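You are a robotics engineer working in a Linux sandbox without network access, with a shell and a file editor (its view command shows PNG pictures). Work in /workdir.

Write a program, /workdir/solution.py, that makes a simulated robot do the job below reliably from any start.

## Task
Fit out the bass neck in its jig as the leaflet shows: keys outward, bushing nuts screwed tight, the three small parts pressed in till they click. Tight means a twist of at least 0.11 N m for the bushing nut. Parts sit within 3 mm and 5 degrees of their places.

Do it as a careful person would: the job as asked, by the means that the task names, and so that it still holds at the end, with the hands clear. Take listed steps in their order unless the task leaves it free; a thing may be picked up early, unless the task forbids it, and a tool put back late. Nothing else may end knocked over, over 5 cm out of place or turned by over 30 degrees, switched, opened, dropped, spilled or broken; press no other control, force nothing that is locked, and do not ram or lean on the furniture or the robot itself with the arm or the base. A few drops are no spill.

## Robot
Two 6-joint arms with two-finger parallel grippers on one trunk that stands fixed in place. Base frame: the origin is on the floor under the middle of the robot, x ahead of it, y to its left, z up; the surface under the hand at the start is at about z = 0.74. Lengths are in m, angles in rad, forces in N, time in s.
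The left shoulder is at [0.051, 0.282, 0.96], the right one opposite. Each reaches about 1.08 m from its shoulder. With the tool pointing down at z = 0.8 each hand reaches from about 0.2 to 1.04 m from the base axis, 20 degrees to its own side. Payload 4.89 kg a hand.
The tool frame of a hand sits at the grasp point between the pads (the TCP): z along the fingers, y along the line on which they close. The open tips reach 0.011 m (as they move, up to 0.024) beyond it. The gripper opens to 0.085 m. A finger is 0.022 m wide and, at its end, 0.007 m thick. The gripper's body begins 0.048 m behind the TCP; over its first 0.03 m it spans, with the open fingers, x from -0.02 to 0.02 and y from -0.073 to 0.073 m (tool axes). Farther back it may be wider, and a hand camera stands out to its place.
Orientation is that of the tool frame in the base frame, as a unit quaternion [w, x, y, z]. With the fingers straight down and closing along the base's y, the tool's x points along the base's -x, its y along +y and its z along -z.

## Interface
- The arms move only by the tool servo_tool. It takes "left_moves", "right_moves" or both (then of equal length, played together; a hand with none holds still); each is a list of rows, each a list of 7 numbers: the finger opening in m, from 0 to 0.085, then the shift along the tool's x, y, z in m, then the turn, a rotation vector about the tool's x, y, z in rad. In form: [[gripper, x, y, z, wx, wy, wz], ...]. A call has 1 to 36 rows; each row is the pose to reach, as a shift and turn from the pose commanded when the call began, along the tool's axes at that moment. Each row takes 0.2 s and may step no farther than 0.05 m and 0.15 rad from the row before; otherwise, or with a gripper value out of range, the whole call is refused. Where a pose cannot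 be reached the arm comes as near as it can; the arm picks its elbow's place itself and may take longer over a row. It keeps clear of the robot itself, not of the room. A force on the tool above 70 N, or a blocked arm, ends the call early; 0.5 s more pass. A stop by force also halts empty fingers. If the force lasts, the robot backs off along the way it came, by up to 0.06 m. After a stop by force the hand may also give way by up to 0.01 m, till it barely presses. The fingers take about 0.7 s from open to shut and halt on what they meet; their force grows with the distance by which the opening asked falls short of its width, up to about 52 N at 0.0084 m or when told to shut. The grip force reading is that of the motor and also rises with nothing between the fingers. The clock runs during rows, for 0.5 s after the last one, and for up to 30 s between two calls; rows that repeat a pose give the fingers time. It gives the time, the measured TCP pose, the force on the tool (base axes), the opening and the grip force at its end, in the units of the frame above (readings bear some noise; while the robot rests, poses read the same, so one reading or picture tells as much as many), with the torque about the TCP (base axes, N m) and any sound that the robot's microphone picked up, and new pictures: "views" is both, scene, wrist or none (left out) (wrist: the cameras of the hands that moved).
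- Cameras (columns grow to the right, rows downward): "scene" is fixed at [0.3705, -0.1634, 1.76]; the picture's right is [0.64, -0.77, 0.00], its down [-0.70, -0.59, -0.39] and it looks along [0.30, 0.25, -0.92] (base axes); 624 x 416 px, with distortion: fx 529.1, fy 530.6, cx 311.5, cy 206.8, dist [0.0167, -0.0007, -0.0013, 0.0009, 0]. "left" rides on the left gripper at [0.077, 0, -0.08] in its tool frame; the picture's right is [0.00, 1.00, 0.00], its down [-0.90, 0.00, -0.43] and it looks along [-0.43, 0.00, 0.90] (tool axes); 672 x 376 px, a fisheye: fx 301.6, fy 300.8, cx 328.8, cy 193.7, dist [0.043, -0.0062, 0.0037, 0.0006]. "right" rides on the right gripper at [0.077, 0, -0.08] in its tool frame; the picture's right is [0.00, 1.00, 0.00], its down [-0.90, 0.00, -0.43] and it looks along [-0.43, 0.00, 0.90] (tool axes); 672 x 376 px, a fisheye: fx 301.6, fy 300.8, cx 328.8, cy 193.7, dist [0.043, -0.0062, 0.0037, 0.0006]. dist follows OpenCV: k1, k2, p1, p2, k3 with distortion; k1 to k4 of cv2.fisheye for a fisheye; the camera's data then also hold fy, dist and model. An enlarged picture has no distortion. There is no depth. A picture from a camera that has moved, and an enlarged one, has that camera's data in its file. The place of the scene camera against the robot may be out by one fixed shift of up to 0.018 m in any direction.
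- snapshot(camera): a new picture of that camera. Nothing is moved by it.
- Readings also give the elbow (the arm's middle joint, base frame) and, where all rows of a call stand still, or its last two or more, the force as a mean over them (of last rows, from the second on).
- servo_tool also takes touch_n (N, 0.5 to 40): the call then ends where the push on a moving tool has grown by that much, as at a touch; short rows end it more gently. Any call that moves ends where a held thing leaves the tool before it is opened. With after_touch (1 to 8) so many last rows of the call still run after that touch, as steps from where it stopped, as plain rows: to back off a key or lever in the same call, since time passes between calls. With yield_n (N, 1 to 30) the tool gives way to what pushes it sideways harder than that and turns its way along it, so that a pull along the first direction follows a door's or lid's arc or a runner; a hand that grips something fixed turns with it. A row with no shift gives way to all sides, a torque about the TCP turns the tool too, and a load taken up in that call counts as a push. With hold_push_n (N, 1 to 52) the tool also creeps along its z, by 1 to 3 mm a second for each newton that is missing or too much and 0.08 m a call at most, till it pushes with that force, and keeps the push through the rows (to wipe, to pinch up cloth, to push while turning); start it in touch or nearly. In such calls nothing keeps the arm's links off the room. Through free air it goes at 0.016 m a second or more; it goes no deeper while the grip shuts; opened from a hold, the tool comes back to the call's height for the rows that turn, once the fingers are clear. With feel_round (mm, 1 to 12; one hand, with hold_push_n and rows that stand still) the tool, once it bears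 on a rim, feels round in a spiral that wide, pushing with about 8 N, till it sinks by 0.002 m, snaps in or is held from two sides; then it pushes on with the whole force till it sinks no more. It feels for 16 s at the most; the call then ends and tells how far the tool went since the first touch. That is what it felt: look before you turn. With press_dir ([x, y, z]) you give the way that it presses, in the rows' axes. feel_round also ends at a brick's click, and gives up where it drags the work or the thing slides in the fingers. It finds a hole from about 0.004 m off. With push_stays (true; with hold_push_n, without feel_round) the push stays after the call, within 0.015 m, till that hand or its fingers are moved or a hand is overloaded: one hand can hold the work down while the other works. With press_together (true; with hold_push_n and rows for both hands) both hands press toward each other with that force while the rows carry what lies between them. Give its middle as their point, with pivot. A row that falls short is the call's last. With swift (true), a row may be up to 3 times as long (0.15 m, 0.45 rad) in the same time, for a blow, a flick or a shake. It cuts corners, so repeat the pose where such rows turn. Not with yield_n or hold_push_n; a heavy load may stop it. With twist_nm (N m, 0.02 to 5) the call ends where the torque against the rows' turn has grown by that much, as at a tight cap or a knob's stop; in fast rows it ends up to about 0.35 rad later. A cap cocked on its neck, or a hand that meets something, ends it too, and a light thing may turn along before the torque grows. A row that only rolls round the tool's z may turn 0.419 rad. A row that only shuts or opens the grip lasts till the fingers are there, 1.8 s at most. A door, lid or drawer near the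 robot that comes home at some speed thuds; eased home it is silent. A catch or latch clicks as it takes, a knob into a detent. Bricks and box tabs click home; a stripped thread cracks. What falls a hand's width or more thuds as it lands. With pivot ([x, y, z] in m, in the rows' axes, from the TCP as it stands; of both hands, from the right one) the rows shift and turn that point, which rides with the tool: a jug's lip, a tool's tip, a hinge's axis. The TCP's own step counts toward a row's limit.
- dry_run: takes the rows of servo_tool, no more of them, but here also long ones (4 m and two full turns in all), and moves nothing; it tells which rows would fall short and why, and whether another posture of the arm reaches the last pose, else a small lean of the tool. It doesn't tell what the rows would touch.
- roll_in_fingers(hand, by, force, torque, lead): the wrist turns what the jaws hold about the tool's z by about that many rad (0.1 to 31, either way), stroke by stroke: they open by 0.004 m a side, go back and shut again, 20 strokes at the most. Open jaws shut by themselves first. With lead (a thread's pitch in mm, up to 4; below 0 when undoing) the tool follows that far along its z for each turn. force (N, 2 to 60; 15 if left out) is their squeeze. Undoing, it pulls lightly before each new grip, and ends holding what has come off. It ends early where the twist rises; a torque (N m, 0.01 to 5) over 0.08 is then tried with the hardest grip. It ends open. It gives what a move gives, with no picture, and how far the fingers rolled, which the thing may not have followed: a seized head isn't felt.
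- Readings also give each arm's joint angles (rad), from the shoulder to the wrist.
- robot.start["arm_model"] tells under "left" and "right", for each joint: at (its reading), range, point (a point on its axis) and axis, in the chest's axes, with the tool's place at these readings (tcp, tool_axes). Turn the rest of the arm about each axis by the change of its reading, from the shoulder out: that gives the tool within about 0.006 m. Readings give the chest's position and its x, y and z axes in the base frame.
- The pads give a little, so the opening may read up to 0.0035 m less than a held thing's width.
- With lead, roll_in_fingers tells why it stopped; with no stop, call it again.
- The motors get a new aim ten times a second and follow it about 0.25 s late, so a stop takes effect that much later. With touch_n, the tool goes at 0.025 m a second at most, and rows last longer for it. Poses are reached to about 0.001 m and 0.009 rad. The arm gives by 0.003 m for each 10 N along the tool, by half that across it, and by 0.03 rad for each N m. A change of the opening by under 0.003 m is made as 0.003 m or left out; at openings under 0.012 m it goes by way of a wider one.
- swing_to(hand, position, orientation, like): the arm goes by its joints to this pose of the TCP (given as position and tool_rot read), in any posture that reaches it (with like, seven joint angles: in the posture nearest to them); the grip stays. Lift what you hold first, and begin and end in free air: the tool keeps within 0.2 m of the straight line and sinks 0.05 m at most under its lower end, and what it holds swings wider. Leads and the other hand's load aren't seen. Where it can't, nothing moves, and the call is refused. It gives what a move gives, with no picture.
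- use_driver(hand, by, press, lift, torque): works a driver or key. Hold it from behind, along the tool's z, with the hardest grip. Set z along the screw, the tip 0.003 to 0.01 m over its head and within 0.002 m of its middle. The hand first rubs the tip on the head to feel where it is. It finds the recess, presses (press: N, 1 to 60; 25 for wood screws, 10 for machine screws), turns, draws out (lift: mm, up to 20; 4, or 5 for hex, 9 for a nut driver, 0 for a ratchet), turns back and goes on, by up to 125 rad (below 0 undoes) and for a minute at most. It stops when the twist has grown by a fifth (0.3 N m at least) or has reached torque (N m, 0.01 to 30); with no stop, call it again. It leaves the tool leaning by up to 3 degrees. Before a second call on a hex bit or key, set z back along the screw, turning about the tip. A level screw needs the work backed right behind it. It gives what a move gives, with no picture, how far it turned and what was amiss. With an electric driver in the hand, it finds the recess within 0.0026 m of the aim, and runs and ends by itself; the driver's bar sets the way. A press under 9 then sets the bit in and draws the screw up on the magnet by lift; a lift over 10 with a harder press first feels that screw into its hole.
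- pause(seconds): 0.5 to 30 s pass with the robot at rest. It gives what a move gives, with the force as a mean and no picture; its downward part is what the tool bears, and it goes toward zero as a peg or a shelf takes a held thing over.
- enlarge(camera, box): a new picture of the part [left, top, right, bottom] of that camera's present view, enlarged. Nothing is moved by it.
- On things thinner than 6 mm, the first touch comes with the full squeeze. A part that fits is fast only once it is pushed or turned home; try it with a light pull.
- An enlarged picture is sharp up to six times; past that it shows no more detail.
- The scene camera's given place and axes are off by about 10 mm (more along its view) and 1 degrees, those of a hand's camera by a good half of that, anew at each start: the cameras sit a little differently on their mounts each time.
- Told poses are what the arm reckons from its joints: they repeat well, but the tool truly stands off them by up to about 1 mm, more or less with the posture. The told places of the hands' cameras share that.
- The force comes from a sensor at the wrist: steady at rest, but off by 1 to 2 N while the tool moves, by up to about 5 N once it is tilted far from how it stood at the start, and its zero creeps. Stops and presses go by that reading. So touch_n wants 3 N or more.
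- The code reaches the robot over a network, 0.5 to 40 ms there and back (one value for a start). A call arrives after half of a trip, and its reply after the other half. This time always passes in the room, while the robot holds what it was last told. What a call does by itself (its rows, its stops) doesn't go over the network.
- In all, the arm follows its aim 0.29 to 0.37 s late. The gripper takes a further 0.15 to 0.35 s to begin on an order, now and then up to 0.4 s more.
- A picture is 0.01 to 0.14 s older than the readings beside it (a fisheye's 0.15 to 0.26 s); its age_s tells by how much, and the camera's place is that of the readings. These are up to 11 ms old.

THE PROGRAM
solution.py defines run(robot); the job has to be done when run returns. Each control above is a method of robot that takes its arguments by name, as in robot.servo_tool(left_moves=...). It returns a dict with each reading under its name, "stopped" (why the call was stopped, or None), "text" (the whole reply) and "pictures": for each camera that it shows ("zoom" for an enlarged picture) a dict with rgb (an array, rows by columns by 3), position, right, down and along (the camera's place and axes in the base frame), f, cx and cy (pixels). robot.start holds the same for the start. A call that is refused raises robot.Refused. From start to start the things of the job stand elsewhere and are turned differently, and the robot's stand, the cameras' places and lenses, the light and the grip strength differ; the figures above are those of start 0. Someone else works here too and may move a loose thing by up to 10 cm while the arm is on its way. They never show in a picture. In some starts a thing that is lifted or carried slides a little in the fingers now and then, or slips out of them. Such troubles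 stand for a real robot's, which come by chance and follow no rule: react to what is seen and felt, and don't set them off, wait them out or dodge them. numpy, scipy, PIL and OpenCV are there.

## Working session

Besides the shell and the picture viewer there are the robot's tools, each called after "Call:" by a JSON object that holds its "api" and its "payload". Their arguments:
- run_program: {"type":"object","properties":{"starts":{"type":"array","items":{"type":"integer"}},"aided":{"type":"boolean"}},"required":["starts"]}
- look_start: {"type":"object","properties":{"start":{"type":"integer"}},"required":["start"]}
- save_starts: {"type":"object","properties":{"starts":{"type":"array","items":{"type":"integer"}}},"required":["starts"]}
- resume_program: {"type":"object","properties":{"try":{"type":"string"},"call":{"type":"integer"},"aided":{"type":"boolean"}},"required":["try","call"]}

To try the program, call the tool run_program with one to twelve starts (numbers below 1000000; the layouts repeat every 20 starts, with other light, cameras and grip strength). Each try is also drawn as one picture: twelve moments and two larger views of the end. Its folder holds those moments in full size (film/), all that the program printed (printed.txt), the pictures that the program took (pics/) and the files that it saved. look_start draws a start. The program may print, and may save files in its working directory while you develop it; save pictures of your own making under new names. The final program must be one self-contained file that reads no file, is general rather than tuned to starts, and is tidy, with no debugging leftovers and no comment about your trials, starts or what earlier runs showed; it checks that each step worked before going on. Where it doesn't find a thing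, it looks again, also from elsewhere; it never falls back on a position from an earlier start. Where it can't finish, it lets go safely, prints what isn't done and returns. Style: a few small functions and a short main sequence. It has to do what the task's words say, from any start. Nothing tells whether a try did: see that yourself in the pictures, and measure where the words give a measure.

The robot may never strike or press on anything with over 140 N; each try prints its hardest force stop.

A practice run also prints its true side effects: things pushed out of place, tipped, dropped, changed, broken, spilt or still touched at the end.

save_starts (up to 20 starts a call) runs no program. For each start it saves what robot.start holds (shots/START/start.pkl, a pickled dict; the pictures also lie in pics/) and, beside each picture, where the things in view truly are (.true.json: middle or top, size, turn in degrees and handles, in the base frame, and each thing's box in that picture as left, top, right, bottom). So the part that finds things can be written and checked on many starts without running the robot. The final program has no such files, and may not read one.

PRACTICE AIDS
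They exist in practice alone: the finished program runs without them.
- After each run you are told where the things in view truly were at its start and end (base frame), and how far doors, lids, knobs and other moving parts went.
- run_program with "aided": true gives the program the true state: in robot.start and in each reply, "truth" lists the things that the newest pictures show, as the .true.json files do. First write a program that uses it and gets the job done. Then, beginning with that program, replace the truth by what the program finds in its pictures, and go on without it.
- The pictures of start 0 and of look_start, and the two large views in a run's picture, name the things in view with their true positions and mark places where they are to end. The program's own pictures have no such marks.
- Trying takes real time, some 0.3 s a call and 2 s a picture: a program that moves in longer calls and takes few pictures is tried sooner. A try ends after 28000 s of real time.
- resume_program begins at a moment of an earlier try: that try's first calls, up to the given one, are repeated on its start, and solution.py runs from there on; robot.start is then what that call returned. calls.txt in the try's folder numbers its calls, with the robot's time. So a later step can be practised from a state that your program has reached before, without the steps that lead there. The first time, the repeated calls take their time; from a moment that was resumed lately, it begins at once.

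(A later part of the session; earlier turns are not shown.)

```bash
cd /workdir && cp solution.py tmp/final_v3.py && rm -rf tmp/src_v11 && cp -r src tmp/src_v11 && diff tmp/final_v2.py tmp/final_v3.py; sed -n 1,470p solution.py
```

```text
1570c1570,1577
<     """Measures the load, which may have slid, and the base in one picture; gives the tool's pose that seats it."""
---
>     """Measures the load, which may have slid, and the base in one picture; gives the tool's pose that seats it.
>     The more the load would have tipped in the fingers, the better the picture has to bear that out."""
>     def likeliest(scored):
>         return ranked((score - 0.05 * (U is not kept) - 2 * gap(T, U)[1] ** 2, U) for score, U in scored)
> 
>     def fitted(U):
>         return refine([view], kind.shape, U, slack, (1, 0.7, 0.4, 0.3), frame=pads)
> 
1575,1578c1582,1585
<     tipped = [pads @ pose(R=rot(pitch * Y)) @ inv(pads) @ T for pitch in np.arange(-0.4, 0.41, 0.05)]
<     slid = scan([view], kind.shape, tipped, np.arange(-0.012, 0.012, 0.5 * MM)[:, None] * tool[:3, 0])[:3]
<     fits = [refine([view], kind.shape, U, slack, (1, 0.7, 0.4, 0.3), frame=pads) for _, U in [(0, T), *slid]]
<     sure, T = ranked((evidence([view], kind.shape, U, reach=0.3) - 0.05 * (U is not fits[0]), U) for U in fits)[0]
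---
>     kept, tipped = fitted(T), [turned(T, pads[:3, 3], pitch * tool[:3, 1]) for pitch in np.arange(-0.4, 0.41, 0.05)]
>     slid = likeliest(scan([view], kind.shape, tipped, np.arange(-0.012, 0.012, 0.5 * MM)[:, None] * tool[:3, 0]))
>     fits = [kept, *(fitted(U) for _, U in slid[:3])]
>     sure, T = likeliest((evidence([view], kind.shape, U, reach=0.3), U) for U in fits)[0]
1674a1682
>     """A part that does not click counts as loose again, to be taken out and put in anew."""
1678c1686,1688
<     if inspect(bench, part)[1] > PROUD or "snap" not in part.hand.heard:
---
>     if "snap" not in part.hand.heard:
>         part.step = None
>     if not part.step or inspect(bench, part)[1] > PROUD:
"""Fit out a bass neck in its jig, in the order of the leaflet.

Things are found by fitting the edges of their solid models to pictures from the hand cameras.
A pose is a 4 x 4 matrix in metres; the models are drawn in millimetres.
"""
from dataclasses import dataclass
from functools import lru_cache
from itertools import islice, product

import cv2
import numpy as np
from numpy.linalg import inv, norm
from scipy import fft
from scipy.ndimage import gaussian_filter, grey_opening, maximum_filter
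from scipy.optimize import least_squares
from scipy.spatial import ConvexHull
from scipy.spatial.transform import Rotation

MM = 1e-3
TABLE = 0.74
X, Y, Z = np.eye(3)
DOWN = np.diag([-1.0, 1.0, -1.0])


class Trouble(Exception):
    """A step has not gone as it should."""


# ---------------------------------------------------------------- poses

def rot(vector):
    return Rotation.from_rotvec(vector).as_matrix()


def rotvec(R):
    return Rotation.from_matrix(R[:3, :3]).as_rotvec()


def pose(p=(0, 0, 0), R=np.eye(3)):
    T = np.eye(4)
    T[:3, :3], T[:3, 3] = R, p
    return T


def apply(T, points):
    return np.asarray(points) @ T[:3, :3].T + T[:3, 3]


def raised(T, height):
    return pose(height * Z) @ T


def turned(T, point, vector):
    return pose(point, rot(vector)) @ pose(-point) @ T


def wrap(angle):
    return (angle + np.pi) % (2 * np.pi) - np.pi


def bearing(vector):
    return np.arctan2(vector[1], vector[0])


def yaw_of(T):
    return np.arctan2(T[1, 0] - T[0, 1], T[0, 0] + T[1, 1])


def levelled(T, height=TABLE):
    return pose([*T[:2, 3], height], rot(yaw_of(T) * Z))


def swing(a, b):
    """The shortest rotation vector that takes the unit vector a to b."""
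    axis = np.cross(a, b)
    return np.arctan2(norm(axis), a @ b) * (axis / norm(axis) if norm(axis) > 1e-9 else X)


def tilt_of(T):
    return np.arccos(np.clip(T[2, 2], -1, 1))


def gap(A, B):
    """The distance and the angle between two poses."""
    return norm(A[:3, 3] - B[:3, 3]), norm(rotvec(inv(A) @ B))


def tool_pose(p, yaw=0.0, pitch=0.0):
    """Fingers down and the camera behind them as seen along yaw; pitch swings the fingers ahead."""
    return pose(p, rot(yaw * Z) @ rot(-pitch * Y) @ DOWN)


# ---------------------------------------------------------------- models

def ring(radius, at=(0, 0), corners=24, phase=0.0):
    a = (np.arange(corners) + phase) * 2 * np.pi / corners
    return radius * np.c_[np.cos(a), np.sin(a)] + at


def rect(x0, x1, y0, y1):
    return np.array([[x0, y0], [x1, y0], [x1, y1], [x0, y1]], float)


def mirrored(half):
    return np.r_[half, np.array(half)[::-1] * [1, -1]]


def level(outline, z):
    return np.c_[outline, np.full(len(outline), z)]


def prism(outline, z0, z1):
    return np.r_[level(outline, z0), level(outline, z1)]


def box(x0, x1, y0, y1, z0, z1):
    return prism(rect(x0, x1, y0, y1), z0, z1)


def lathe(*profile):
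    return np.concatenate([level(ring(radius), z) for radius, z in profile])


def rounded_box(a, b, height, radius):
    steps = np.linspace(0, np.pi / 2, 4)
    ball = [[np.cos(u) * np.cos(w), np.cos(u) * np.sin(w), np.sin(u)] for u in steps for w in steps]
    corner = radius * (np.array(ball) - 1) + [a, b, height / 2]
    return np.concatenate([corner * signs for signs in product((1, -1), repeat=3)]) + height / 2 * Z


def hull_edges(points):
    """Ends, the two face normals and the sharpness of every edge of a convex solid."""
    hull = ConvexHull(points)
    for i, (corners, neighbours) in enumerate(zip(hull.simplices, hull.neighbors)):
        for k, j in enumerate(neighbours):
            m, n = hull.equations[i, :3], hull.equations[j, :3]
            if j > i and m @ n < 0.9999:
                yield points[corners[k - 1]], points[corners[k - 2]], m, n, m @ n < 0.8


class Shape:
    """Convex solids, marks (outline, face normal) on them, and blocks that only hide and collide."""

    def __init__(self, solids=(), marks=(), blocks=(), pitch=1.3):
        self.points = np.concatenate([*solids, *blocks]) * MM
        self.middle = (self.points.min(0) + self.points.max(0)) / 2
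        self.radius = norm(self.points - self.middle, axis=1).max()
        self.planes = [np.unique(ConvexHull(p).equations.round(5), axis=0) * [1, 1, 1, MM]
                       for p in [*solids, *blocks]]
        self.balls = [(p.mean(0) * MM, norm(p - p.mean(0), axis=1).max() * MM) for p in [*solids, *blocks]]
        lines = [edge for solid in solids for edge in hull_edges(solid)]
        lines += [(a, b, n, n, True) for loop, n in marks for a, b in zip(loop, np.roll(loop, -1, 0))]
        samples = []
        for a, b, m, n, sharp in lines:
            count = int(np.ceil(norm(b - a) / pitch))
            samples += [[*(a + (b - a) * (i + 0.5) / count) * MM, *(b - a) / count * MM, *m, *n, sharp]
                        for i in range(count)]
        self.samples = np.reshape(samples, (-1, 13))
        self.cloud = np.r_[self.points, self.samples[:, :3]]

    def hides(self, points, eye):
        """Which points the shape hides from the eye, all in its own frame."""
        rays = (eye - points) / norm(eye - points, axis=1)[:, None]
        hidden = np.zeros(len(points), bool)
        for planes, (centre, radius) in zip(self.planes, self.balls):
            near = ~hidden & ((rays @ (eye - centre)) ** 2 > norm(eye - centre) ** 2 - radius ** 2)
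            if near.any():
                rate = planes[:, :3] @ rays[near].T + 1e-12
                cross = -(planes[:, :3] @ points[near].T + planes[:, 3:] + 0.1 * MM) / rate
                hidden[near] = (cross * (rate < 0)).max(0) < np.where(rate > 0, cross, 9).min(0)
        return hidden

    def edges(self, eye):
        """Middles and spans of the pieces of edge that the eye sees."""
        s = self.samples
        first, second = (np.sum((eye - s[:, :3]) * s[:, k:k + 3], 1) > 0 for k in (6, 9))
        s = s[np.where(s[:, 12] > 0, first | second, first ^ second)]
        s = s[~self.hides(s[:, :3], eye)]
        return s[:, :3], s[:, 3:6]

    def distance(self, points, lift=1.0):
        """About how far each point lies outside; with lift, height over a top face counts more."""
        return np.min([((points @ p[:, :3].T + p[:, 3]) * np.where(p[:, 2] > 0.95, lift, 1)).max(1)
                       for p in self.planes], axis=0)


POSTS = [(-26, 25), (-26, -25), (26, 25), (26, -25)]


def jig_shape():
    pockets = [rect(x - 13.55, x + 13.55, y - 13.55, y + 13.55) for x, y in POSTS]
    plate = rect(-62.7, 62.1, -92, 92)
    marks = [(level(o, z), Z) for o in [*pockets, plate] for z in (18, 24)]
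    marks += [(level(rect(62.1, 440, -40, 40), 12), Z)]
    blocks = [prism(plate, 0, 18), box(62, 440, -40, 40, 0, 12), box(390, 430, -38, 38, 12, 32),
              box(390, 430, -38, -29.5, 32, 44), box(390, 430, 29.5, 38, 32, 44)]
    blocks += [box(a, b, -92, 92, 18, 24) for a, b in ((-62.7, -39.55), (-12.45, 12.45), (39.55, 62.1))]
    blocks += [box(-62.7, 62.1, a, b, 18, 24) for a, b in ((-92, -38.55), (-11.45, 11.45), (38.55, 92))]
    return Shape([], marks, blocks, pitch=3)


def neck_shape():
    paddle = np.array([(66, 33.5), (56, 37.3), (46, 38.8), (16, 38.8), (-19, 40.5), (-34, 39.5), (-46, 36.5),
                       (-56, 31), (-60.3, 23.5), (-60.6, 15), (-51, -23), (-46, -32), (-39, -36.8), (-24, -39),
                       (46, -38.8), (56, -37.3), (66, -33.5)])
    throat = mirrored([(66, 33.5), (76, 27.5), (86, 23.3), (99.3, 21)])
    shaft = mirrored([(112, 21.5), (442, 28)])
    frets = 112 + 508 * (1 - 2 ** (-np.arange(18) / 12))
    dots = [((frets[n - 1] + frets[n]) / 2, y)
            for n, y in ((3, 0), (5, 0), (7, 0), (9, 0), (12, 11), (12, -11), (15, 0))]
    face = [np.r_[throat[3::-1], paddle[1:-1], throat[:3:-1]], ring(2.85, (52, 0)), rect(72.5, 89.5, -3.75, 3.75)]
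    face += [ring(7.45, at) for at in POSTS]
    inlays = [ring(3, at, 12) for at in dots] + [rect(x - 0.8, x + 0.8, -21, 21) for x in frets[1:]]
    marks = [(level(o, 14.3), Z) for o in face] + [(level(o, 24.7), Z) for o in inlays]
    marks += [(level(o, -0.1), -Z) for o in face] + [(level(shaft * [1, 1.03], 15), -Z)]
    solids = [prism(shaft, 20.5, 24.4), box(99.5, 105, -21.4, 21.4, 17.5, 20.4)]
    back = np.r_[prism(shaft, 15, 20.5), level(shaft * [1, 0.85], 6), level(shaft * [1, 0.45], 0)]
    blocks = [prism(paddle, 0, 14.2), prism(throat * [1, 0.9], 0, 14.2), box(99.3, 112, -21.4, 21.4, 0, 17.4),
              back, box(380, 442, -26, 26, 0, 20.5)]
    return Shape(solids, marks, blocks, pitch=2)


def head_shape():
    key = mirrored([(30.3, 3), (33, 7.6), (38, 11.1), (44, 13.4), (50, 14.2), (54.5, 13), (57.5, 8.6), (58.8, 3)])
    shaft, boss = (lathe((r, a), (r, b))[:, [0, 2, 1]] + 7 * Z for r, a, b in ((2.3, 18.3, 30.3), (3.2, 13, 18.3)))
    return Shape([rounded_box(13, 13, 14, 1.5), lathe((6.85, 14), (6.85, 17.6), (4.75, 20.2)),
                  lathe((4.75, 20.2), (4.75, 51), (3.5, 53)), prism(key[:, ::-1], 6.8, 8.7), shaft, boss],
                 [(level(rect(-12.3, 12.3, -12.3, 12.3), 13.9), Z)])


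def nut_shape():
    solids = [lathe((6.85, 0), (6.85, 4.6)), lathe((10.95, 4.6), (10.95, 5.5)),
              prism(ring(9.25, corners=6, phase=0.5), 5.5, 15.4)]
    return Shape(solids, [(level(ring(5.2), 15.4), Z), (level(ring(5.2), 0), -Z)])


def string_nut_shape():
    notches = [(y - 1.2, y + 1.2) for y in (-16.5, -5.5, 5.5, 16.5)]
    marks = [(level(rect(-3, 3, a, b), 11), Z) for a, b in notches]
    marks += [(level(rect(a, b, 9.3, 11), 3 * s)[:, [2, 0, 1]], s * X) for a, b in notches for s in (1, -1)]
    return Shape([rounded_box(3, 21.4, 11, 0.5)], marks)


def cover_shape():
    outline = mirrored([(16.2, 11), (3.6, 10.9), (-2.9, 9.8), (-9.4, 8.5), (-13.9, 6.6), (-16.9, 3.7), (-18, 0.8)])
    return Shape([prism(outline, 5, 7.6), box(-7.7, 7.7, -3.1, 3.1, 0, 5)], [(level(outline * [0.96, 0.935], 8), Z)])


def retainer_shape():
    return Shape([lathe((1.5, 0), (2.35, 1), (2.35, 8)), lathe((5.95, 8), (5.95, 11)),
                  lathe((5.95, 11), (7.95, 12), (7.95, 18.3), (7.2, 19))])


def board_shape():
    pegs = [lathe((3.9, 12), (3.9, 19)) + [x, y, 0] for x, y in product((-26, 26), (-68, -20))]
    rails = [box(-15, 15, y, y + 3, 12, 15) for y in (63.5, 73.5)] + [box(x, x + 4, 21, 31, 12, 18) for x in (11, 33)]
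    holes = [(level(outline, 12), Z) for outline in (rect(15, 33, 22, 30), ring(2.8, (-30, 26), 12))]
    return Shape([box(-52, 52, -92, 92, 0, 12), *pegs, *rails], holes, pitch=2.5)


def tip_reach(opening):
    """How far the fingertips stand out beyond the TCP."""
    return np.interp(opening, [0, 0.02, 0.04, 0.06, 0.075, 0.085], [24.0, 24.2, 22.3, 18.9, 14.6, 10.9]) * MM


@lru_cache
def hand_shape(opening_mm, whole=False):
    """The fingers, which the hand's camera sees, or the whole hand."""
    g, e = opening_mm / 2, tip_reach(opening_mm * MM) / MM
    finger = [box(-11, 11, g, g + 7, e - 39, e), box(-8, 8, g + 7, g + 13.5, e - 39, e - 6),
              np.r_[level(rect(-14, 14, g, g + 31), e - 39), prism(rect(-19, 19, 6, 63 + g / 4), -92, -68)]]
    palm = np.r_[level(rect(-20, 20, -25, 25), -47), level(rect(-24, 24, -42, 42), -80)]
    body = [lathe((30, -80), (38, -95), (44, -260)),
            box(-54, -28, -18, 18, -135, -83), box(38, 101, -24, 24, -122, -77)]
    return Shape([palm, *finger] + [p * [1, -1, 1] for p in finger] + body * whole, pitch=6)


# ---------------------------------------------------------------- pictures

BINS = 8
CAMERA = pose([0.077, 0, -0.08], np.array([[0, -0.9026, -0.4305], [1, 0, 0], [0, -0.4305, 0.9026]]))


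class View:
    """An enlarged picture with its camera, and what stands in the way in it."""

    def __init__(self, picture, hand):
        self.rgb, self.f, self.centre = picture["rgb"], picture["f"], np.array([picture["cx"], picture["cy"]])
        axes = rot(rotvec(np.array([picture["right"], picture["down"], picture["along"]]).T))
        self.told_tool, self.on_tool = hand.told, inv(hand.told) @ pose(picture["position"], axes)
        self.fingers = hand_shape(round(hand.width / MM))
        self.place(hand.world, hand.mount)

    def place(self, world, mount):
        """Puts the camera where the corrections for its arm and for its mount say."""
        self.tool = world @ self.told_tool
        self.T = self.tool @ pose(self.on_tool[:3, 3] + mount[:3], rot(mount[3:]) @ self.on_tool[:3, :3])

    @property
    @lru_cache(12)
    def image(self):
        return cv2.GaussianBlur(np.sqrt(self.rgb.astype(np.float32) + 10), (0, 0), 0.8)

    @property
    def eye(self):
        return self.T[:3, 3]

    def project(self, points):
        local = (np.asarray(points) - self.eye) @ self.T[:3, :3]
        return self.centre + self.f * local[..., :2] / np.maximum(local[..., 2:], 1e-3)

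    def shows(self, points, margin=4):
        pixels = self.project(points)
        return np.all((pixels > margin) & (pixels < np.array(self.rgb.shape[1::-1]) - margin), axis=-1)

    def sample(self, image, points):
        pixels = self.project(points).astype(np.float32)
        return cv2.remap(image, pixels[..., 0], pixels[..., 1], cv2.INTER_LINEAR)

    def free(self, points, others=()):
        """Which points are in the picture and hidden neither by the hand nor by the others."""
        free = self.shows(points)
        for shape, T in [(self.fingers, self.tool), *others]:
            free &= ~shape.hides(apply(inv(T), points), apply(inv(T), self.eye))
        return free

    def outline(self, shape, T, others=()):
        """The visible edge points of a shape at T, with their pixels, normals and lengths in pixels."""
        points, spans = shape.edges(apply(inv(T), self.eye))
        free = self.free(apply(T, points), others)
        points, spans = points[free], spans[free]
        pixels = self.project(apply(T, points))
        along = self.project(apply(T, points + spans)) - pixels
        length = norm(along, axis=1) + 1e-9
        return points, pixels, along[:, ::-1] * [1, -1] / length[:, None], length

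    def nearest_edges(self, pixels, normals, reach):
        """The offset along each normal to the likeliest edge within reach, and its contrast."""
        if not len(pixels):
            return np.zeros(0), np.zeros(0)
        steps = np.arange(-reach - 1.5, reach + 1.6, 0.5)
        profile = 0
        for side in (-1, 0, 1):
            grid = (pixels + side * normals[:, ::-1] * [1, -1])[:, None] + normals[:, None] * steps[:, None]
            profile += cv2.remap(self.image, grid.astype(np.float32), None, cv2.INTER_LINEAR,
                                 borderMode=cv2.BORDER_REPLICATE) / 3
        slope = norm(profile[:, 4:] - profile[:, :-4], axis=2)
        before, here, after, steps = slope[:, :-2], slope[:, 1:-1], slope[:, 2:], steps[3:-3]
        merit = ((here > before) & (here >= after)) * np.sqrt(here.clip(0, 1.5)) * np.exp(-0.85 * (steps / reach) ** 2)
        best = np.arange(len(pixels)), merit.argmax(1)
        bend = np.minimum(before[best] - 2 * here[best] + after[best], -1e-6)
        found = merit[best] > 0
        return (steps[best[1]] + 0.25 * (before[best] - after[best]) / bend) * found, here[best] * found

    def matches(self, shape, T, reach, others=()):
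        """Model points, the pixels where their edges were found, their normals and weights."""
        points, pixels, normals, length = self.outline(shape, T, others)
        offset, contrast = self.nearest_edges(pixels, normals, reach)
        weight = np.sqrt((contrast / 0.6).clip(0, 1) * (length / 3).clip(0, 1))
        return points, pixels + normals * offset[:, None], normals, weight

    def misfit(self, T, points, pixels, normals):
        return np.sum((self.project(apply(T, points)) - pixels) * normals, 1)

    def slopes(self, points, normals):
        """How the offset along each normal grows with a shift of its point."""
        local = (points - self.eye) @ self.T[:3, :3]
        inward = -np.sum(normals * local[:, :2], 1) / local[:, 2]
        return self.f / local[:, 2:] * np.c_[normals, inward] @ self.T[:3, :3].T

    def pixels_per_mm(self, point):
        return self.f * MM / norm(point - self.eye)

    @lru_cache(8)
    def field(self, shrink):
        """How much more of an edge there is at each pixel than round about it: a map for each direction, stacked."""
        image = cv2.resize(self.image, None, fx=1 / shrink, fy=1 / shrink, interpolation=cv2.INTER_AREA)
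        du, dv = (cv2.Sobel(image, -1, k, 1 - k, scale=0.25) for k in (1, 0))
        uu, uv, vv = (np.einsum("ijk,ijk->ij", a, b) for a, b in ((du, du), (du, dv), (dv, dv)))
        angle, strength = np.arctan2(2 * uv, uu - vv), (uu + vv) / (uu + vv + 0.25)
        maps = []
        for k in range(BINS):
            edge = strength * np.exp(5 * (np.cos(angle - 2 * np.pi * k / BINS) - 1)).astype(np.float32)
            edge = cv2.GaussianBlur(cv2.dilate(edge, np.ones((3, 3))), (0, 0), 0.8)
            maps.append((100 * (edge - 0.7 * cv2.blur(edge, (21, 21)))).round().astype(np.int8))
        return np.concatenate(maps)

    def scores(self, shape, T, shifts, others=()):
        """The millimetres of the shape's edges that the view bears out at each shift, and their whole length."""
        points, pixels, normals, length = self.outline(shape, T, others)
        scale = self.pixels_per_mm(apply(T, shape.middle))
        shrink = max(1, round(scale / 2))
        field, pixels = self.field(shrink), (pixels + 0.5) / shrink - 0.5
        if not len(points):
            return np.zeros(len(shifts)), 0
        pixels[:, 1] += np.round(np.arctan2(normals[:, 1], normals[:, 0]) / np.pi * BINS) % BINS * len(field) / BINS
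        u, v = (np.float32(np.c_[self.slopes(apply(T, points), np.eye(2)[[k] * len(points)]) / shrink, pixels[:, k]])
                @ np.float32(np.c_[shifts, np.ones(len(shifts))]).T for k in (0, 1))
        return np.float32(length / scale) @ cv2.remap(field, u, v, cv2.INTER_NEAREST) / 100, length.sum() / scale


def square(half, pitch):
    ticks = np.arange(-half, half + pitch / 2, pitch)
    return level(list(product(ticks, ticks)), 0)


def ranked(entries):
    return sorted(entries, key=lambda entry: -entry[0])


def scan(views, shape, poses, shifts, others=()):
    """Each pose at the best of the shifts, with its score; the best first."""
    found = []
    for T in poses:
        seen, whole = (sum(terms) for terms in zip(*(view.scores(shape, T, shifts, others) for view in views)))
        found.append((seen.max() / (whole + 10), pose(shifts[seen.argmax()]) @ T))
    return ranked(found)


def climb(views, shape, T, stride, sizes, others=()):
    """The score and the pose that strides in height, roll, pitch and yaw lead to from T."""
    for size in sizes:
        moves = size * np.multiply(list(product((0, -1, 1), repeat=4)), stride)
        poses = [raised(turned(T, apply(T, shape.middle), T[:3, :3] @ move[1:]), move[0]) for move in moves]
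        score, T = scan(views, shape, poses, square(size * stride[0], size * stride[0] / 5), others)[0]
    return score, T


LYING = np.array([20 * MM, 20 * MM, 0.01 * MM, 1e-4, 1e-4, 1])
RESTING = np.array([20 * MM, 20 * MM, 0.7 * MM, 0.04, 0.04, 1])
AFLOAT = np.array([20 * MM, 20 * MM, 10 * MM, 0.01, 0.01, 0.1])
ASLANT = np.array([20 * MM, 20 * MM, 20 * MM, 0.2, 0.2, 1])


def refine(views, shape, T, slack=LYING, reaches=(3, 2, 1.2, 0.7, 0.4), others=(), frame=None):
    """The pose near T that fits the views best. Slack is how far it may shift and turn along
    the axes of frame; reaches, in millimetres, how far off an edge may lie in each round."""
    frame = pose(apply(T, shape.middle)) if frame is None else frame
    local, change = inv(frame) @ T, np.zeros(6)
    for reach in reaches:
        pixels = [max(2, reach * view.pixels_per_mm(apply(T, shape.middle))) for view in views]
        found = [view.matches(shape, T, wide, others) for view, wide in zip(views, pixels)]
        for _ in range(3):
            rows, errors = [np.diag(1 / slack)], [change / slack]
            for view, wide, (points, targets, normals, weight) in zip(views, pixels, found):
                error = view.misfit(T, points, targets, normals)
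                weight = weight / np.hypot(1, 3 * error / wide) * 2 / wide
                slope = view.slopes(apply(T, points), normals) @ frame[:3, :3]
                lever = apply(inv(frame) @ T, points) - change[:3]
                rows.append(np.c_[slope, np.cross(lever, slope)] * weight[:, None])
                errors.append(error * weight)
            change -= np.linalg.lstsq(np.concatenate(rows), np.concatenate(errors), rcond=None)[0]
            T = frame @ pose(change[:3], rot(change[3:])) @ local
    return T


def evidence(views, shape, T, others=(), reach=0.5):
    """The share of the shape's visible edges that the views bear out, from 0 to 1."""
    seen = total = 0
    for view in views:
        _, pixels, normals, length = view.outline(shape, T, others)
        scale = view.pixels_per_mm(apply(T, shape.middle))
        wide = max(1.5, reach * scale)
        offset, contrast = view.nearest_edges(pixels, normals, wide)
        seen += length @ ((contrast / 0.6).clip(0, 1) * np.exp(-(offset / wide) ** 2)) / scale
        total += length.sum() / scale
    return seen / (total + 10)


# ---------------------------------------------------------------- hands
```

Call:
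{"api": "run_program", "payload": {"starts": [141,143,144,145,146,159]}}

```text
start 141: the program ran to its end; ended at 2634 s after 1149 calls; force stops 0; side effects: none; picture: runs/043_start141/film.png
truly, at the start (base frame, m): bass neck middle [0.742, -0.241, 0.752], turned -85.0 degrees; machine head middle [0.763, 0.128, 0.766], turned 165.0 degrees; machine head middle [0.475, -0.116, 0.766], turned -92.0 degrees; machine head middle [0.553, -0.455, 0.766], turned -148.0 degrees; machine head middle [0.374, -0.211, 0.766], turned 12.0 degrees; bushing nut middle [0.543, -0.026, 0.748], turned -145.0 degrees; bushing nut middle [0.631, 0.267, 0.76], turned 134.0 degrees; bushing nut middle [0.512, 0.313, 0.748], turned 36.0 degrees; bushing nut middle [0.463, 0.306, 0.748], turned -179.0 degrees; string nut middle [0.824, 0.215, 0.743], turned -65.0 degrees; truss rod cover middle [0.751, 0.208, 0.744], turned -14.0 degrees; string retainer middle [0.362, 0.329, 0.749], turned 64.0 degrees; parts board middle [0.595, 0.245, 0.749], turned -90.0 degrees; bass neck leaflet middle [0.924, -0.038, 0.879], turned -87.0 degrees
truly, at the end (base frame, m): bass neck middle [0.613, -0.089, 0.785], turned -90.0 degrees; machine head middle [0.66, 0.127, 0.784], turned -92.0 degrees; machine head middle [0.564, 0.128, 0.784], turned 88.0 degrees; machine head middle [0.564, 0.077, 0.785], turned 88.0 degrees; machine head middle [0.66, 0.075, 0.785], turned -92.0 degrees; bushing nut middle [0.587, 0.128, 0.789], turned 167.0 degrees; bushing nut middle [0.637, 0.128, 0.789], turned 137.0 degrees; bushing nut middle [0.637, 0.076, 0.789], turned -76.0 degrees; bushing nut middle [0.587, 0.076, 0.789], turned 45.0 degrees; string nut middle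 [0.612, -0.007, 0.796], turned 89.0 degrees; truss rod cover middle [0.612, 0.021, 0.786], turned -90.0 degrees; string retainer middle [0.612, 0.049, 0.789], turned -45.0 degrees; clothes brush middle [0.365, -0.725, 0.818], turned -82.0 degrees; sticker roll middle [0.455, -0.74, 0.814], turned -90.0 degrees; folded orange t-shirt middle [0.407, -0.727, 0.792], turned -90.0 degrees; folded orange t-shirt middle [0.42, -0.728, 0.771], turned -89.0 degrees
Trouble: the machine head has slipped out
Trouble: the machine head has slipped out
Trouble: the machine head has slipped out
Trouble: the string nut is not in the hand
Trouble: the string nut has slipped out
The neck is fitted out.

start 143: the program ran to its end; ended at 2649 s after 1124 calls; force stops 0; side effects: none; picture: runs/043_start143/film.png
truly, at the start (base frame, m): bass neck middle [0.692, -0.246, 0.752], turned -91.0 degrees; machine head middle [0.438, -0.227, 0.766], turned 109.0 degrees; machine head middle [0.498, -0.041, 0.766], turned 15.0 degrees; machine head middle [0.342, -0.303, 0.766], turned 36.0 degrees; machine head middle [0.448, -0.135, 0.766], turned 50.0 degrees; bushing nut middle [0.667, 0.138, 0.748], turned -4.0 degrees; bushing nut middle [0.57, 0.211, 0.76], turned -52.0 degrees; bushing nut middle [0.578, -0.103, 0.76], turned -61.0 degrees; bushing nut middle [0.413, 0.028, 0.748], turned -152.0 degrees; string nut middle [0.345, 0.099, 0.743], turned 102.0 degrees; truss rod cover middle [0.428, 0.119, 0.744], turned 54.0 degrees; string retainer middle [0.379, -0.114, 0.749], turned -111.0 degrees; parts board middle [0.622, 0.246, 0.749], turned -103.0 degrees; orange t-shirt middle [0.628, -0.676, 0.776], its own corners (two of the hem, then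 the upper outer ends) [[0.549, -0.68, 0.745], [0.621, -0.672, 0.745], [0.677, -0.774, 0.745], [0.573, -0.599, 0.745]], the middle of its top edge [0.712, -0.699, 0.749], 21% lying open; white tub middle [0.625, -0.685, 0.775], turned -90.0 degrees; bass body leaflet middle [0.874, 0.52, 0.879], turned -90.0 degrees
truly, at the end (base frame, m): bass neck middle [0.563, -0.088, 0.785], turned -90.0 degrees; machine head middle [0.61, 0.075, 0.785], turned -93.0 degrees; machine head middle [0.61, 0.127, 0.784], turned -92.0 degrees; machine head middle [0.514, 0.077, 0.785], turned 88.0 degrees; machine head middle [0.514, 0.129, 0.784], turned 88.0 degrees; bushing nut middle [0.587, 0.076, 0.789], turned -15.0 degrees; bushing nut middle [0.587, 0.128, 0.789], turned -74.0 degrees; bushing nut middle [0.537, 0.076, 0.789], turned -72.0 degrees; bushing nut middle [0.537, 0.128, 0.789], turned -133.0 degrees; string nut middle [0.562, -0.006, 0.796], turned 89.0 degrees; truss rod cover middle [0.562, 0.022, 0.786], turned -90.0 degrees; string retainer middle [0.562, 0.05, 0.789], turned -136.0 degrees; sticker roll middle [0.405, -0.74, 0.814], turned -90.0 degrees; clothes brush middle [0.315, -0.725, 0.818], turned -82.0 degrees; folded orange t-shirt middle [0.357, -0.727, 0.792], turned -90.0 degrees; folded orange t-shirt middle [0.37, -0.728, 0.771], turned -89.0 degrees
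Trouble: the neck does not lie in its place
The neck is fitted out.

start 144: the program ran to its end; ended at 2425 s after 1063 calls; force stops 0; side effects: none; picture: runs/043_start144/film.png
truly, at the start (base frame, m): bass neck middle [0.691, -0.048, 0.752], turned -96.0 degrees; machine head middle [0.31, 0.074, 0.766], turned 165.0 degrees; machine head middle [0.45, -0.231, 0.766], turned -70.0 degrees; machine head middle [0.447, -0.095, 0.766], turned 50.0 degrees; machine head middle [0.573, -0.315, 0.766], turned -107.0 degrees; bushing nut middle [0.39, 0.226, 0.748], turned -83.0 degrees; bushing nut middle [0.417, 0.063, 0.748], turned -105.0 degrees; bushing nut middle [0.43, -0.012, 0.748], turned -92.0 degrees; bushing nut middle [0.7, 0.262, 0.748], turned -114.0 degrees; string nut middle [0.298, 0.277, 0.743], turned -141.0 degrees; truss rod cover middle [0.547, 0.028, 0.756], turned -153.0 degrees; string retainer middle [0.334, 0.326, 0.749], turned 102.0 degrees; parts board middle [0.545, 0.295, 0.749], turned -90.0 degrees; bass body middle [0.586, 0.577, 0.767], turned -90.0 degrees; bass body leaflet middle [0.874, 0.57, 0.879], turned -90.0 degrees; bass neck leaflet middle [0.879, -0.07, 0.879], turned -86.0 degrees
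truly, at the end (base frame, m): bass neck middle [0.563, -0.038, 0.785], turned -90.0 degrees; machine head middle [0.61, 0.177, 0.784], turned -92.0 degrees; machine head middle [0.61, 0.125, 0.785], turned -92.0 degrees; machine head middle [0.514, 0.179, 0.784], turned 87.0 degrees; machine head middle [0.514, 0.127, 0.785], turned 87.0 degrees; bushing nut middle [0.537, 0.178, 0.789], turned -106.0 degrees; bushing nut middle [0.587, 0.126, 0.789], turned -130.0 degrees; bushing nut middle [0.537, 0.126, 0.789], turned -76.0 degrees; bushing nut middle [0.587, 0.178, 0.789], turned -162.0 degrees; string nut middle [0.562, 0.044, 0.796], turned -90.0 degrees; truss rod cover middle [0.562, 0.072, 0.786], turned -90.0 degrees; string retainer middle [0.562, 0.1, 0.789], turned 45.0 degrees; sticker roll middle [0.405, -0.69, 0.814], turned -90.0 degrees; clothes brush middle [0.315, -0.675, 0.818], turned -82.0 degrees; folded orange t-shirt middle [0.357, -0.677, 0.792], turned -90.0 degrees; folded orange t-shirt middle [0.361, -0.675, 0.75], turned -91.0 degrees
The neck is fitted out.

start 145: the program ran to its end; ended at 2851 s after 1313 calls; force stops 0; side effects: none; picture: runs/043_start145/film.png
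truly, at the start (base frame, m): bass neck middle [0.684, -0.231, 0.752], turned -94.0 degrees; machine head middle [0.382, -0.097, 0.766], turned -55.0 degrees; machine head middle [0.348, -0.331, 0.766], turned 10.0 degrees; machine head middle [0.362, -0.191, 0.766], turned 147.0 degrees; machine head middle [0.478, -0.421, 0.766], turned 103.0 degrees; bushing nut middle [0.401, 0.245, 0.748], turned 8.0 degrees; bushing nut middle [0.57, -0.014, 0.76], turned 109.0 degrees; bushing nut middle [0.395, 0.305, 0.748], turned 28.0 degrees; bushing nut middle [0.563, -0.068, 0.76], turned 129.0 degrees; string nut middle [0.752, 0.243, 0.743], turned 106.0 degrees; truss rod cover middle [0.718, 0.142, 0.744], turned -106.0 degrees; string retainer middle [0.403, 0.069, 0.749], turned 49.0 degrees; parts board middle [0.526, 0.254, 0.749], turned -86.0 degrees; bass body leaflet middle [0.874, 0.52, 0.879], turned -90.0 degrees; bass body middle [0.586, 0.527, 0.767], turned -90.0 degrees; orange t-shirt middle [0.628, -0.676, 0.776], its own corners (two of the hem, then the upper outer ends) [[0.549, -0.68, 0.745], [0.621, -0.672, 0.745], [0.677, -0.774, 0.745], [0.573, -0.599, 0.745]], the middle of its top edge [0.712, -0.699, 0.749], 21% lying open
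truly, at the end (base frame, m): bass neck middle [0.563, -0.088, 0.785], turned -90.0 degrees; machine head middle [0.61, 0.127, 0.784], turned -92.0 degrees; machine head middle [0.61, 0.075, 0.785], turned -92.0 degrees; machine head middle [0.514, 0.129, 0.784], turned 88.0 degrees; machine head middle [0.514, 0.077, 0.785], turned 87.0 degrees; bushing nut middle [0.587, 0.128, 0.789], turned 167.0 degrees; bushing nut middle [0.587, 0.076, 0.789], turned -10.0 degrees; bushing nut middle [0.537, 0.128, 0.789], turned 46.0 degrees; bushing nut middle [0.537, 0.076, 0.789], turned 164.0 degrees; string nut middle [0.563, -0.007, 0.796], turned -90.0 degrees; truss rod cover middle [0.563, 0.021, 0.786], turned -91.0 degrees; string retainer middle [0.563, 0.05, 0.789], turned 76.0 degrees; sticker roll middle [0.405, -0.74, 0.814], turned -90.0 degrees; clothes brush middle [0.315, -0.725, 0.818], turned -82.0 degrees; folded orange t-shirt middle [0.357, -0.727, 0.792], turned -90.0 degrees; folded orange t-shirt middle [0.37, -0.728, 0.771], turned -89.0 degrees
Trouble: the bass neck has slipped out
Trouble: the bushing nut has slipped out
Trouble: the bushing nut has slipped out
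The neck is fitted out.

start 146: the program ran to its end; ended at 2303 s after 990 calls; force stops 0; side effects: none; picture: runs/043_start146/film.png
truly, at the start (base frame, m): bass neck middle [0.688, -0.255, 0.752], turned -89.0 degrees; machine head middle [0.446, -0.07, 0.766], turned 88.0 degrees; machine head middle [0.328, -0.124, 0.766], turned 79.0 degrees; machine head middle [0.337, -0.047, 0.766], turned -109.0 degrees; machine head middle [0.459, -0.323, 0.766], turned 55.0 degrees; bushing nut middle [0.543, 0.215, 0.76], turned -56.0 degrees; bushing nut middle [0.596, 0.31, 0.748], turned 150.0 degrees; bushing nut middle [0.727, 0.033, 0.748], turned 179.0 degrees; bushing nut middle [0.376, 0.215, 0.748], turned -69.0 degrees; string nut middle [0.339, 0.121, 0.743], turned -153.0 degrees; truss rod cover middle [0.431, -0.017, 0.744], turned 30.0 degrees; string retainer middle [0.723, 0.149, 0.749], turned 139.0 degrees; parts board middle [0.538, 0.257, 0.749], turned -100.0 degrees; bass body leaflet middle [0.874, 0.52, 0.879], turned -90.0 degrees; bass neck leaflet middle [0.879, -0.092, 0.879], turned -93.0 degrees; bass body middle [0.586, 0.527, 0.767], turned -90.0 degrees
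truly, at the end (base frame, m): bass neck middle [0.562, -0.088, 0.785], turned -90.0 degrees; machine head middle [0.61, 0.127, 0.784], turned -92.0 degrees; machine head middle [0.61, 0.075, 0.785], turned -92.0 degrees; machine head middle [0.514, 0.129, 0.784], turned 88.0 degrees; machine head middle [0.514, 0.077, 0.785], turned 87.0 degrees; bushing nut middle [0.587, 0.128, 0.789], turned -74.0 degrees; bushing nut middle [0.537, 0.076, 0.789], turned 44.0 degrees; bushing nut middle [0.587, 0.076, 0.789], turned 105.0 degrees; bushing nut middle [0.537, 0.128, 0.789], turned -76.0 degrees; string nut middle [0.562, -0.006, 0.796], turned -90.0 degrees; truss rod cover middle [0.562, 0.022, 0.786], turned -90.0 degrees; string retainer middle [0.562, 0.05, 0.789], turned 136.0 degrees; sticker roll middle [0.405, -0.74, 0.814], turned -90.0 degrees; clothes brush middle [0.315, -0.725, 0.818], turned -82.0 degrees; folded orange t-shirt middle [0.357, -0.727, 0.792], turned -90.0 degrees; folded orange t-shirt middle [0.37, -0.728, 0.771], turned -89.0 degrees
The neck is fitted out.

start 159: the program ran to its end; ended at 2430 s after 1042 calls; force stops 0; side effects: none; picture: runs/043_start159/film.png
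truly, at the start (base frame, m): bass neck middle [0.693, -0.236, 0.752], turned -91.0 degrees; machine head middle [0.422, -0.105, 0.766], turned -173.0 degrees; machine head middle [0.392, -0.011, 0.766], turned 177.0 degrees; machine head middle [0.392, -0.254, 0.766], turned 57.0 degrees; machine head middle [0.483, -0.341, 0.766], turned 79.0 degrees; bushing nut middle [0.397, 0.165, 0.748], turned -89.0 degrees; bushing nut middle [0.691, 0.214, 0.748], turned 100.0 degrees; bushing nut middle [0.612, 0.005, 0.75], turned 134.0 degrees; bushing nut middle [0.739, 0.073, 0.748], turned -141.0 degrees; string nut middle [0.636, 0.301, 0.754], turned 4.0 degrees; truss rod cover middle [0.546, -0.018, 0.756], turned -87.0 degrees; string retainer middle [0.324, 0.141, 0.749], turned 38.0 degrees; parts board middle [0.544, 0.248, 0.749], turned -86.0 degrees; bass neck leaflet middle [0.887, -0.124, 0.879], turned -92.0 degrees; orange t-shirt middle [0.628, -0.676, 0.776], its own corners (two of the hem, then the upper outer ends) [[0.549, -0.68, 0.745], [0.621, -0.672, 0.745], [0.677, -0.774, 0.745], [0.573, -0.599, 0.745]], the middle of its top edge [0.712, -0.699, 0.749], 21% lying open; white tub middle [0.625, -0.685, 0.775], turned -90.0 degrees
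truly, at the end (base frame, m): bass neck middle [0.563, -0.088, 0.785], turned -90.0 degrees; machine head middle [0.514, 0.129, 0.784], turned 88.0 degrees; machine head middle [0.61, 0.127, 0.784], turned -92.0 degrees; machine head middle [0.61, 0.075, 0.785], turned -92.0 degrees; machine head middle [0.514, 0.077, 0.785], turned 88.0 degrees; bushing nut middle [0.537, 0.128, 0.789], turned -133.0 degrees; bushing nut middle [0.587, 0.128, 0.789], turned 45.0 degrees; bushing nut middle [0.537, 0.076, 0.789], turned 105.0 degrees; bushing nut middle [0.587, 0.076, 0.789], turned 169.0 degrees; string nut middle [0.562, -0.007, 0.796], turned -90.0 degrees; truss rod cover middle [0.562, 0.021, 0.786], turned -89.0 degrees; string retainer middle [0.562, 0.05, 0.789], turned 30.0 degrees; sticker roll middle [0.405, -0.74, 0.814], turned -90.0 degrees; clothes brush middle [0.315, -0.725, 0.818], turned -82.0 degrees; folded orange t-shirt middle [0.357, -0.727, 0.792], turned -90.0 degrees; folded orange t-shirt middle [0.37, -0.728, 0.771], turned -89.0 degrees
Trouble: the truss rod cover is not where it was
The neck is fitted out.
```

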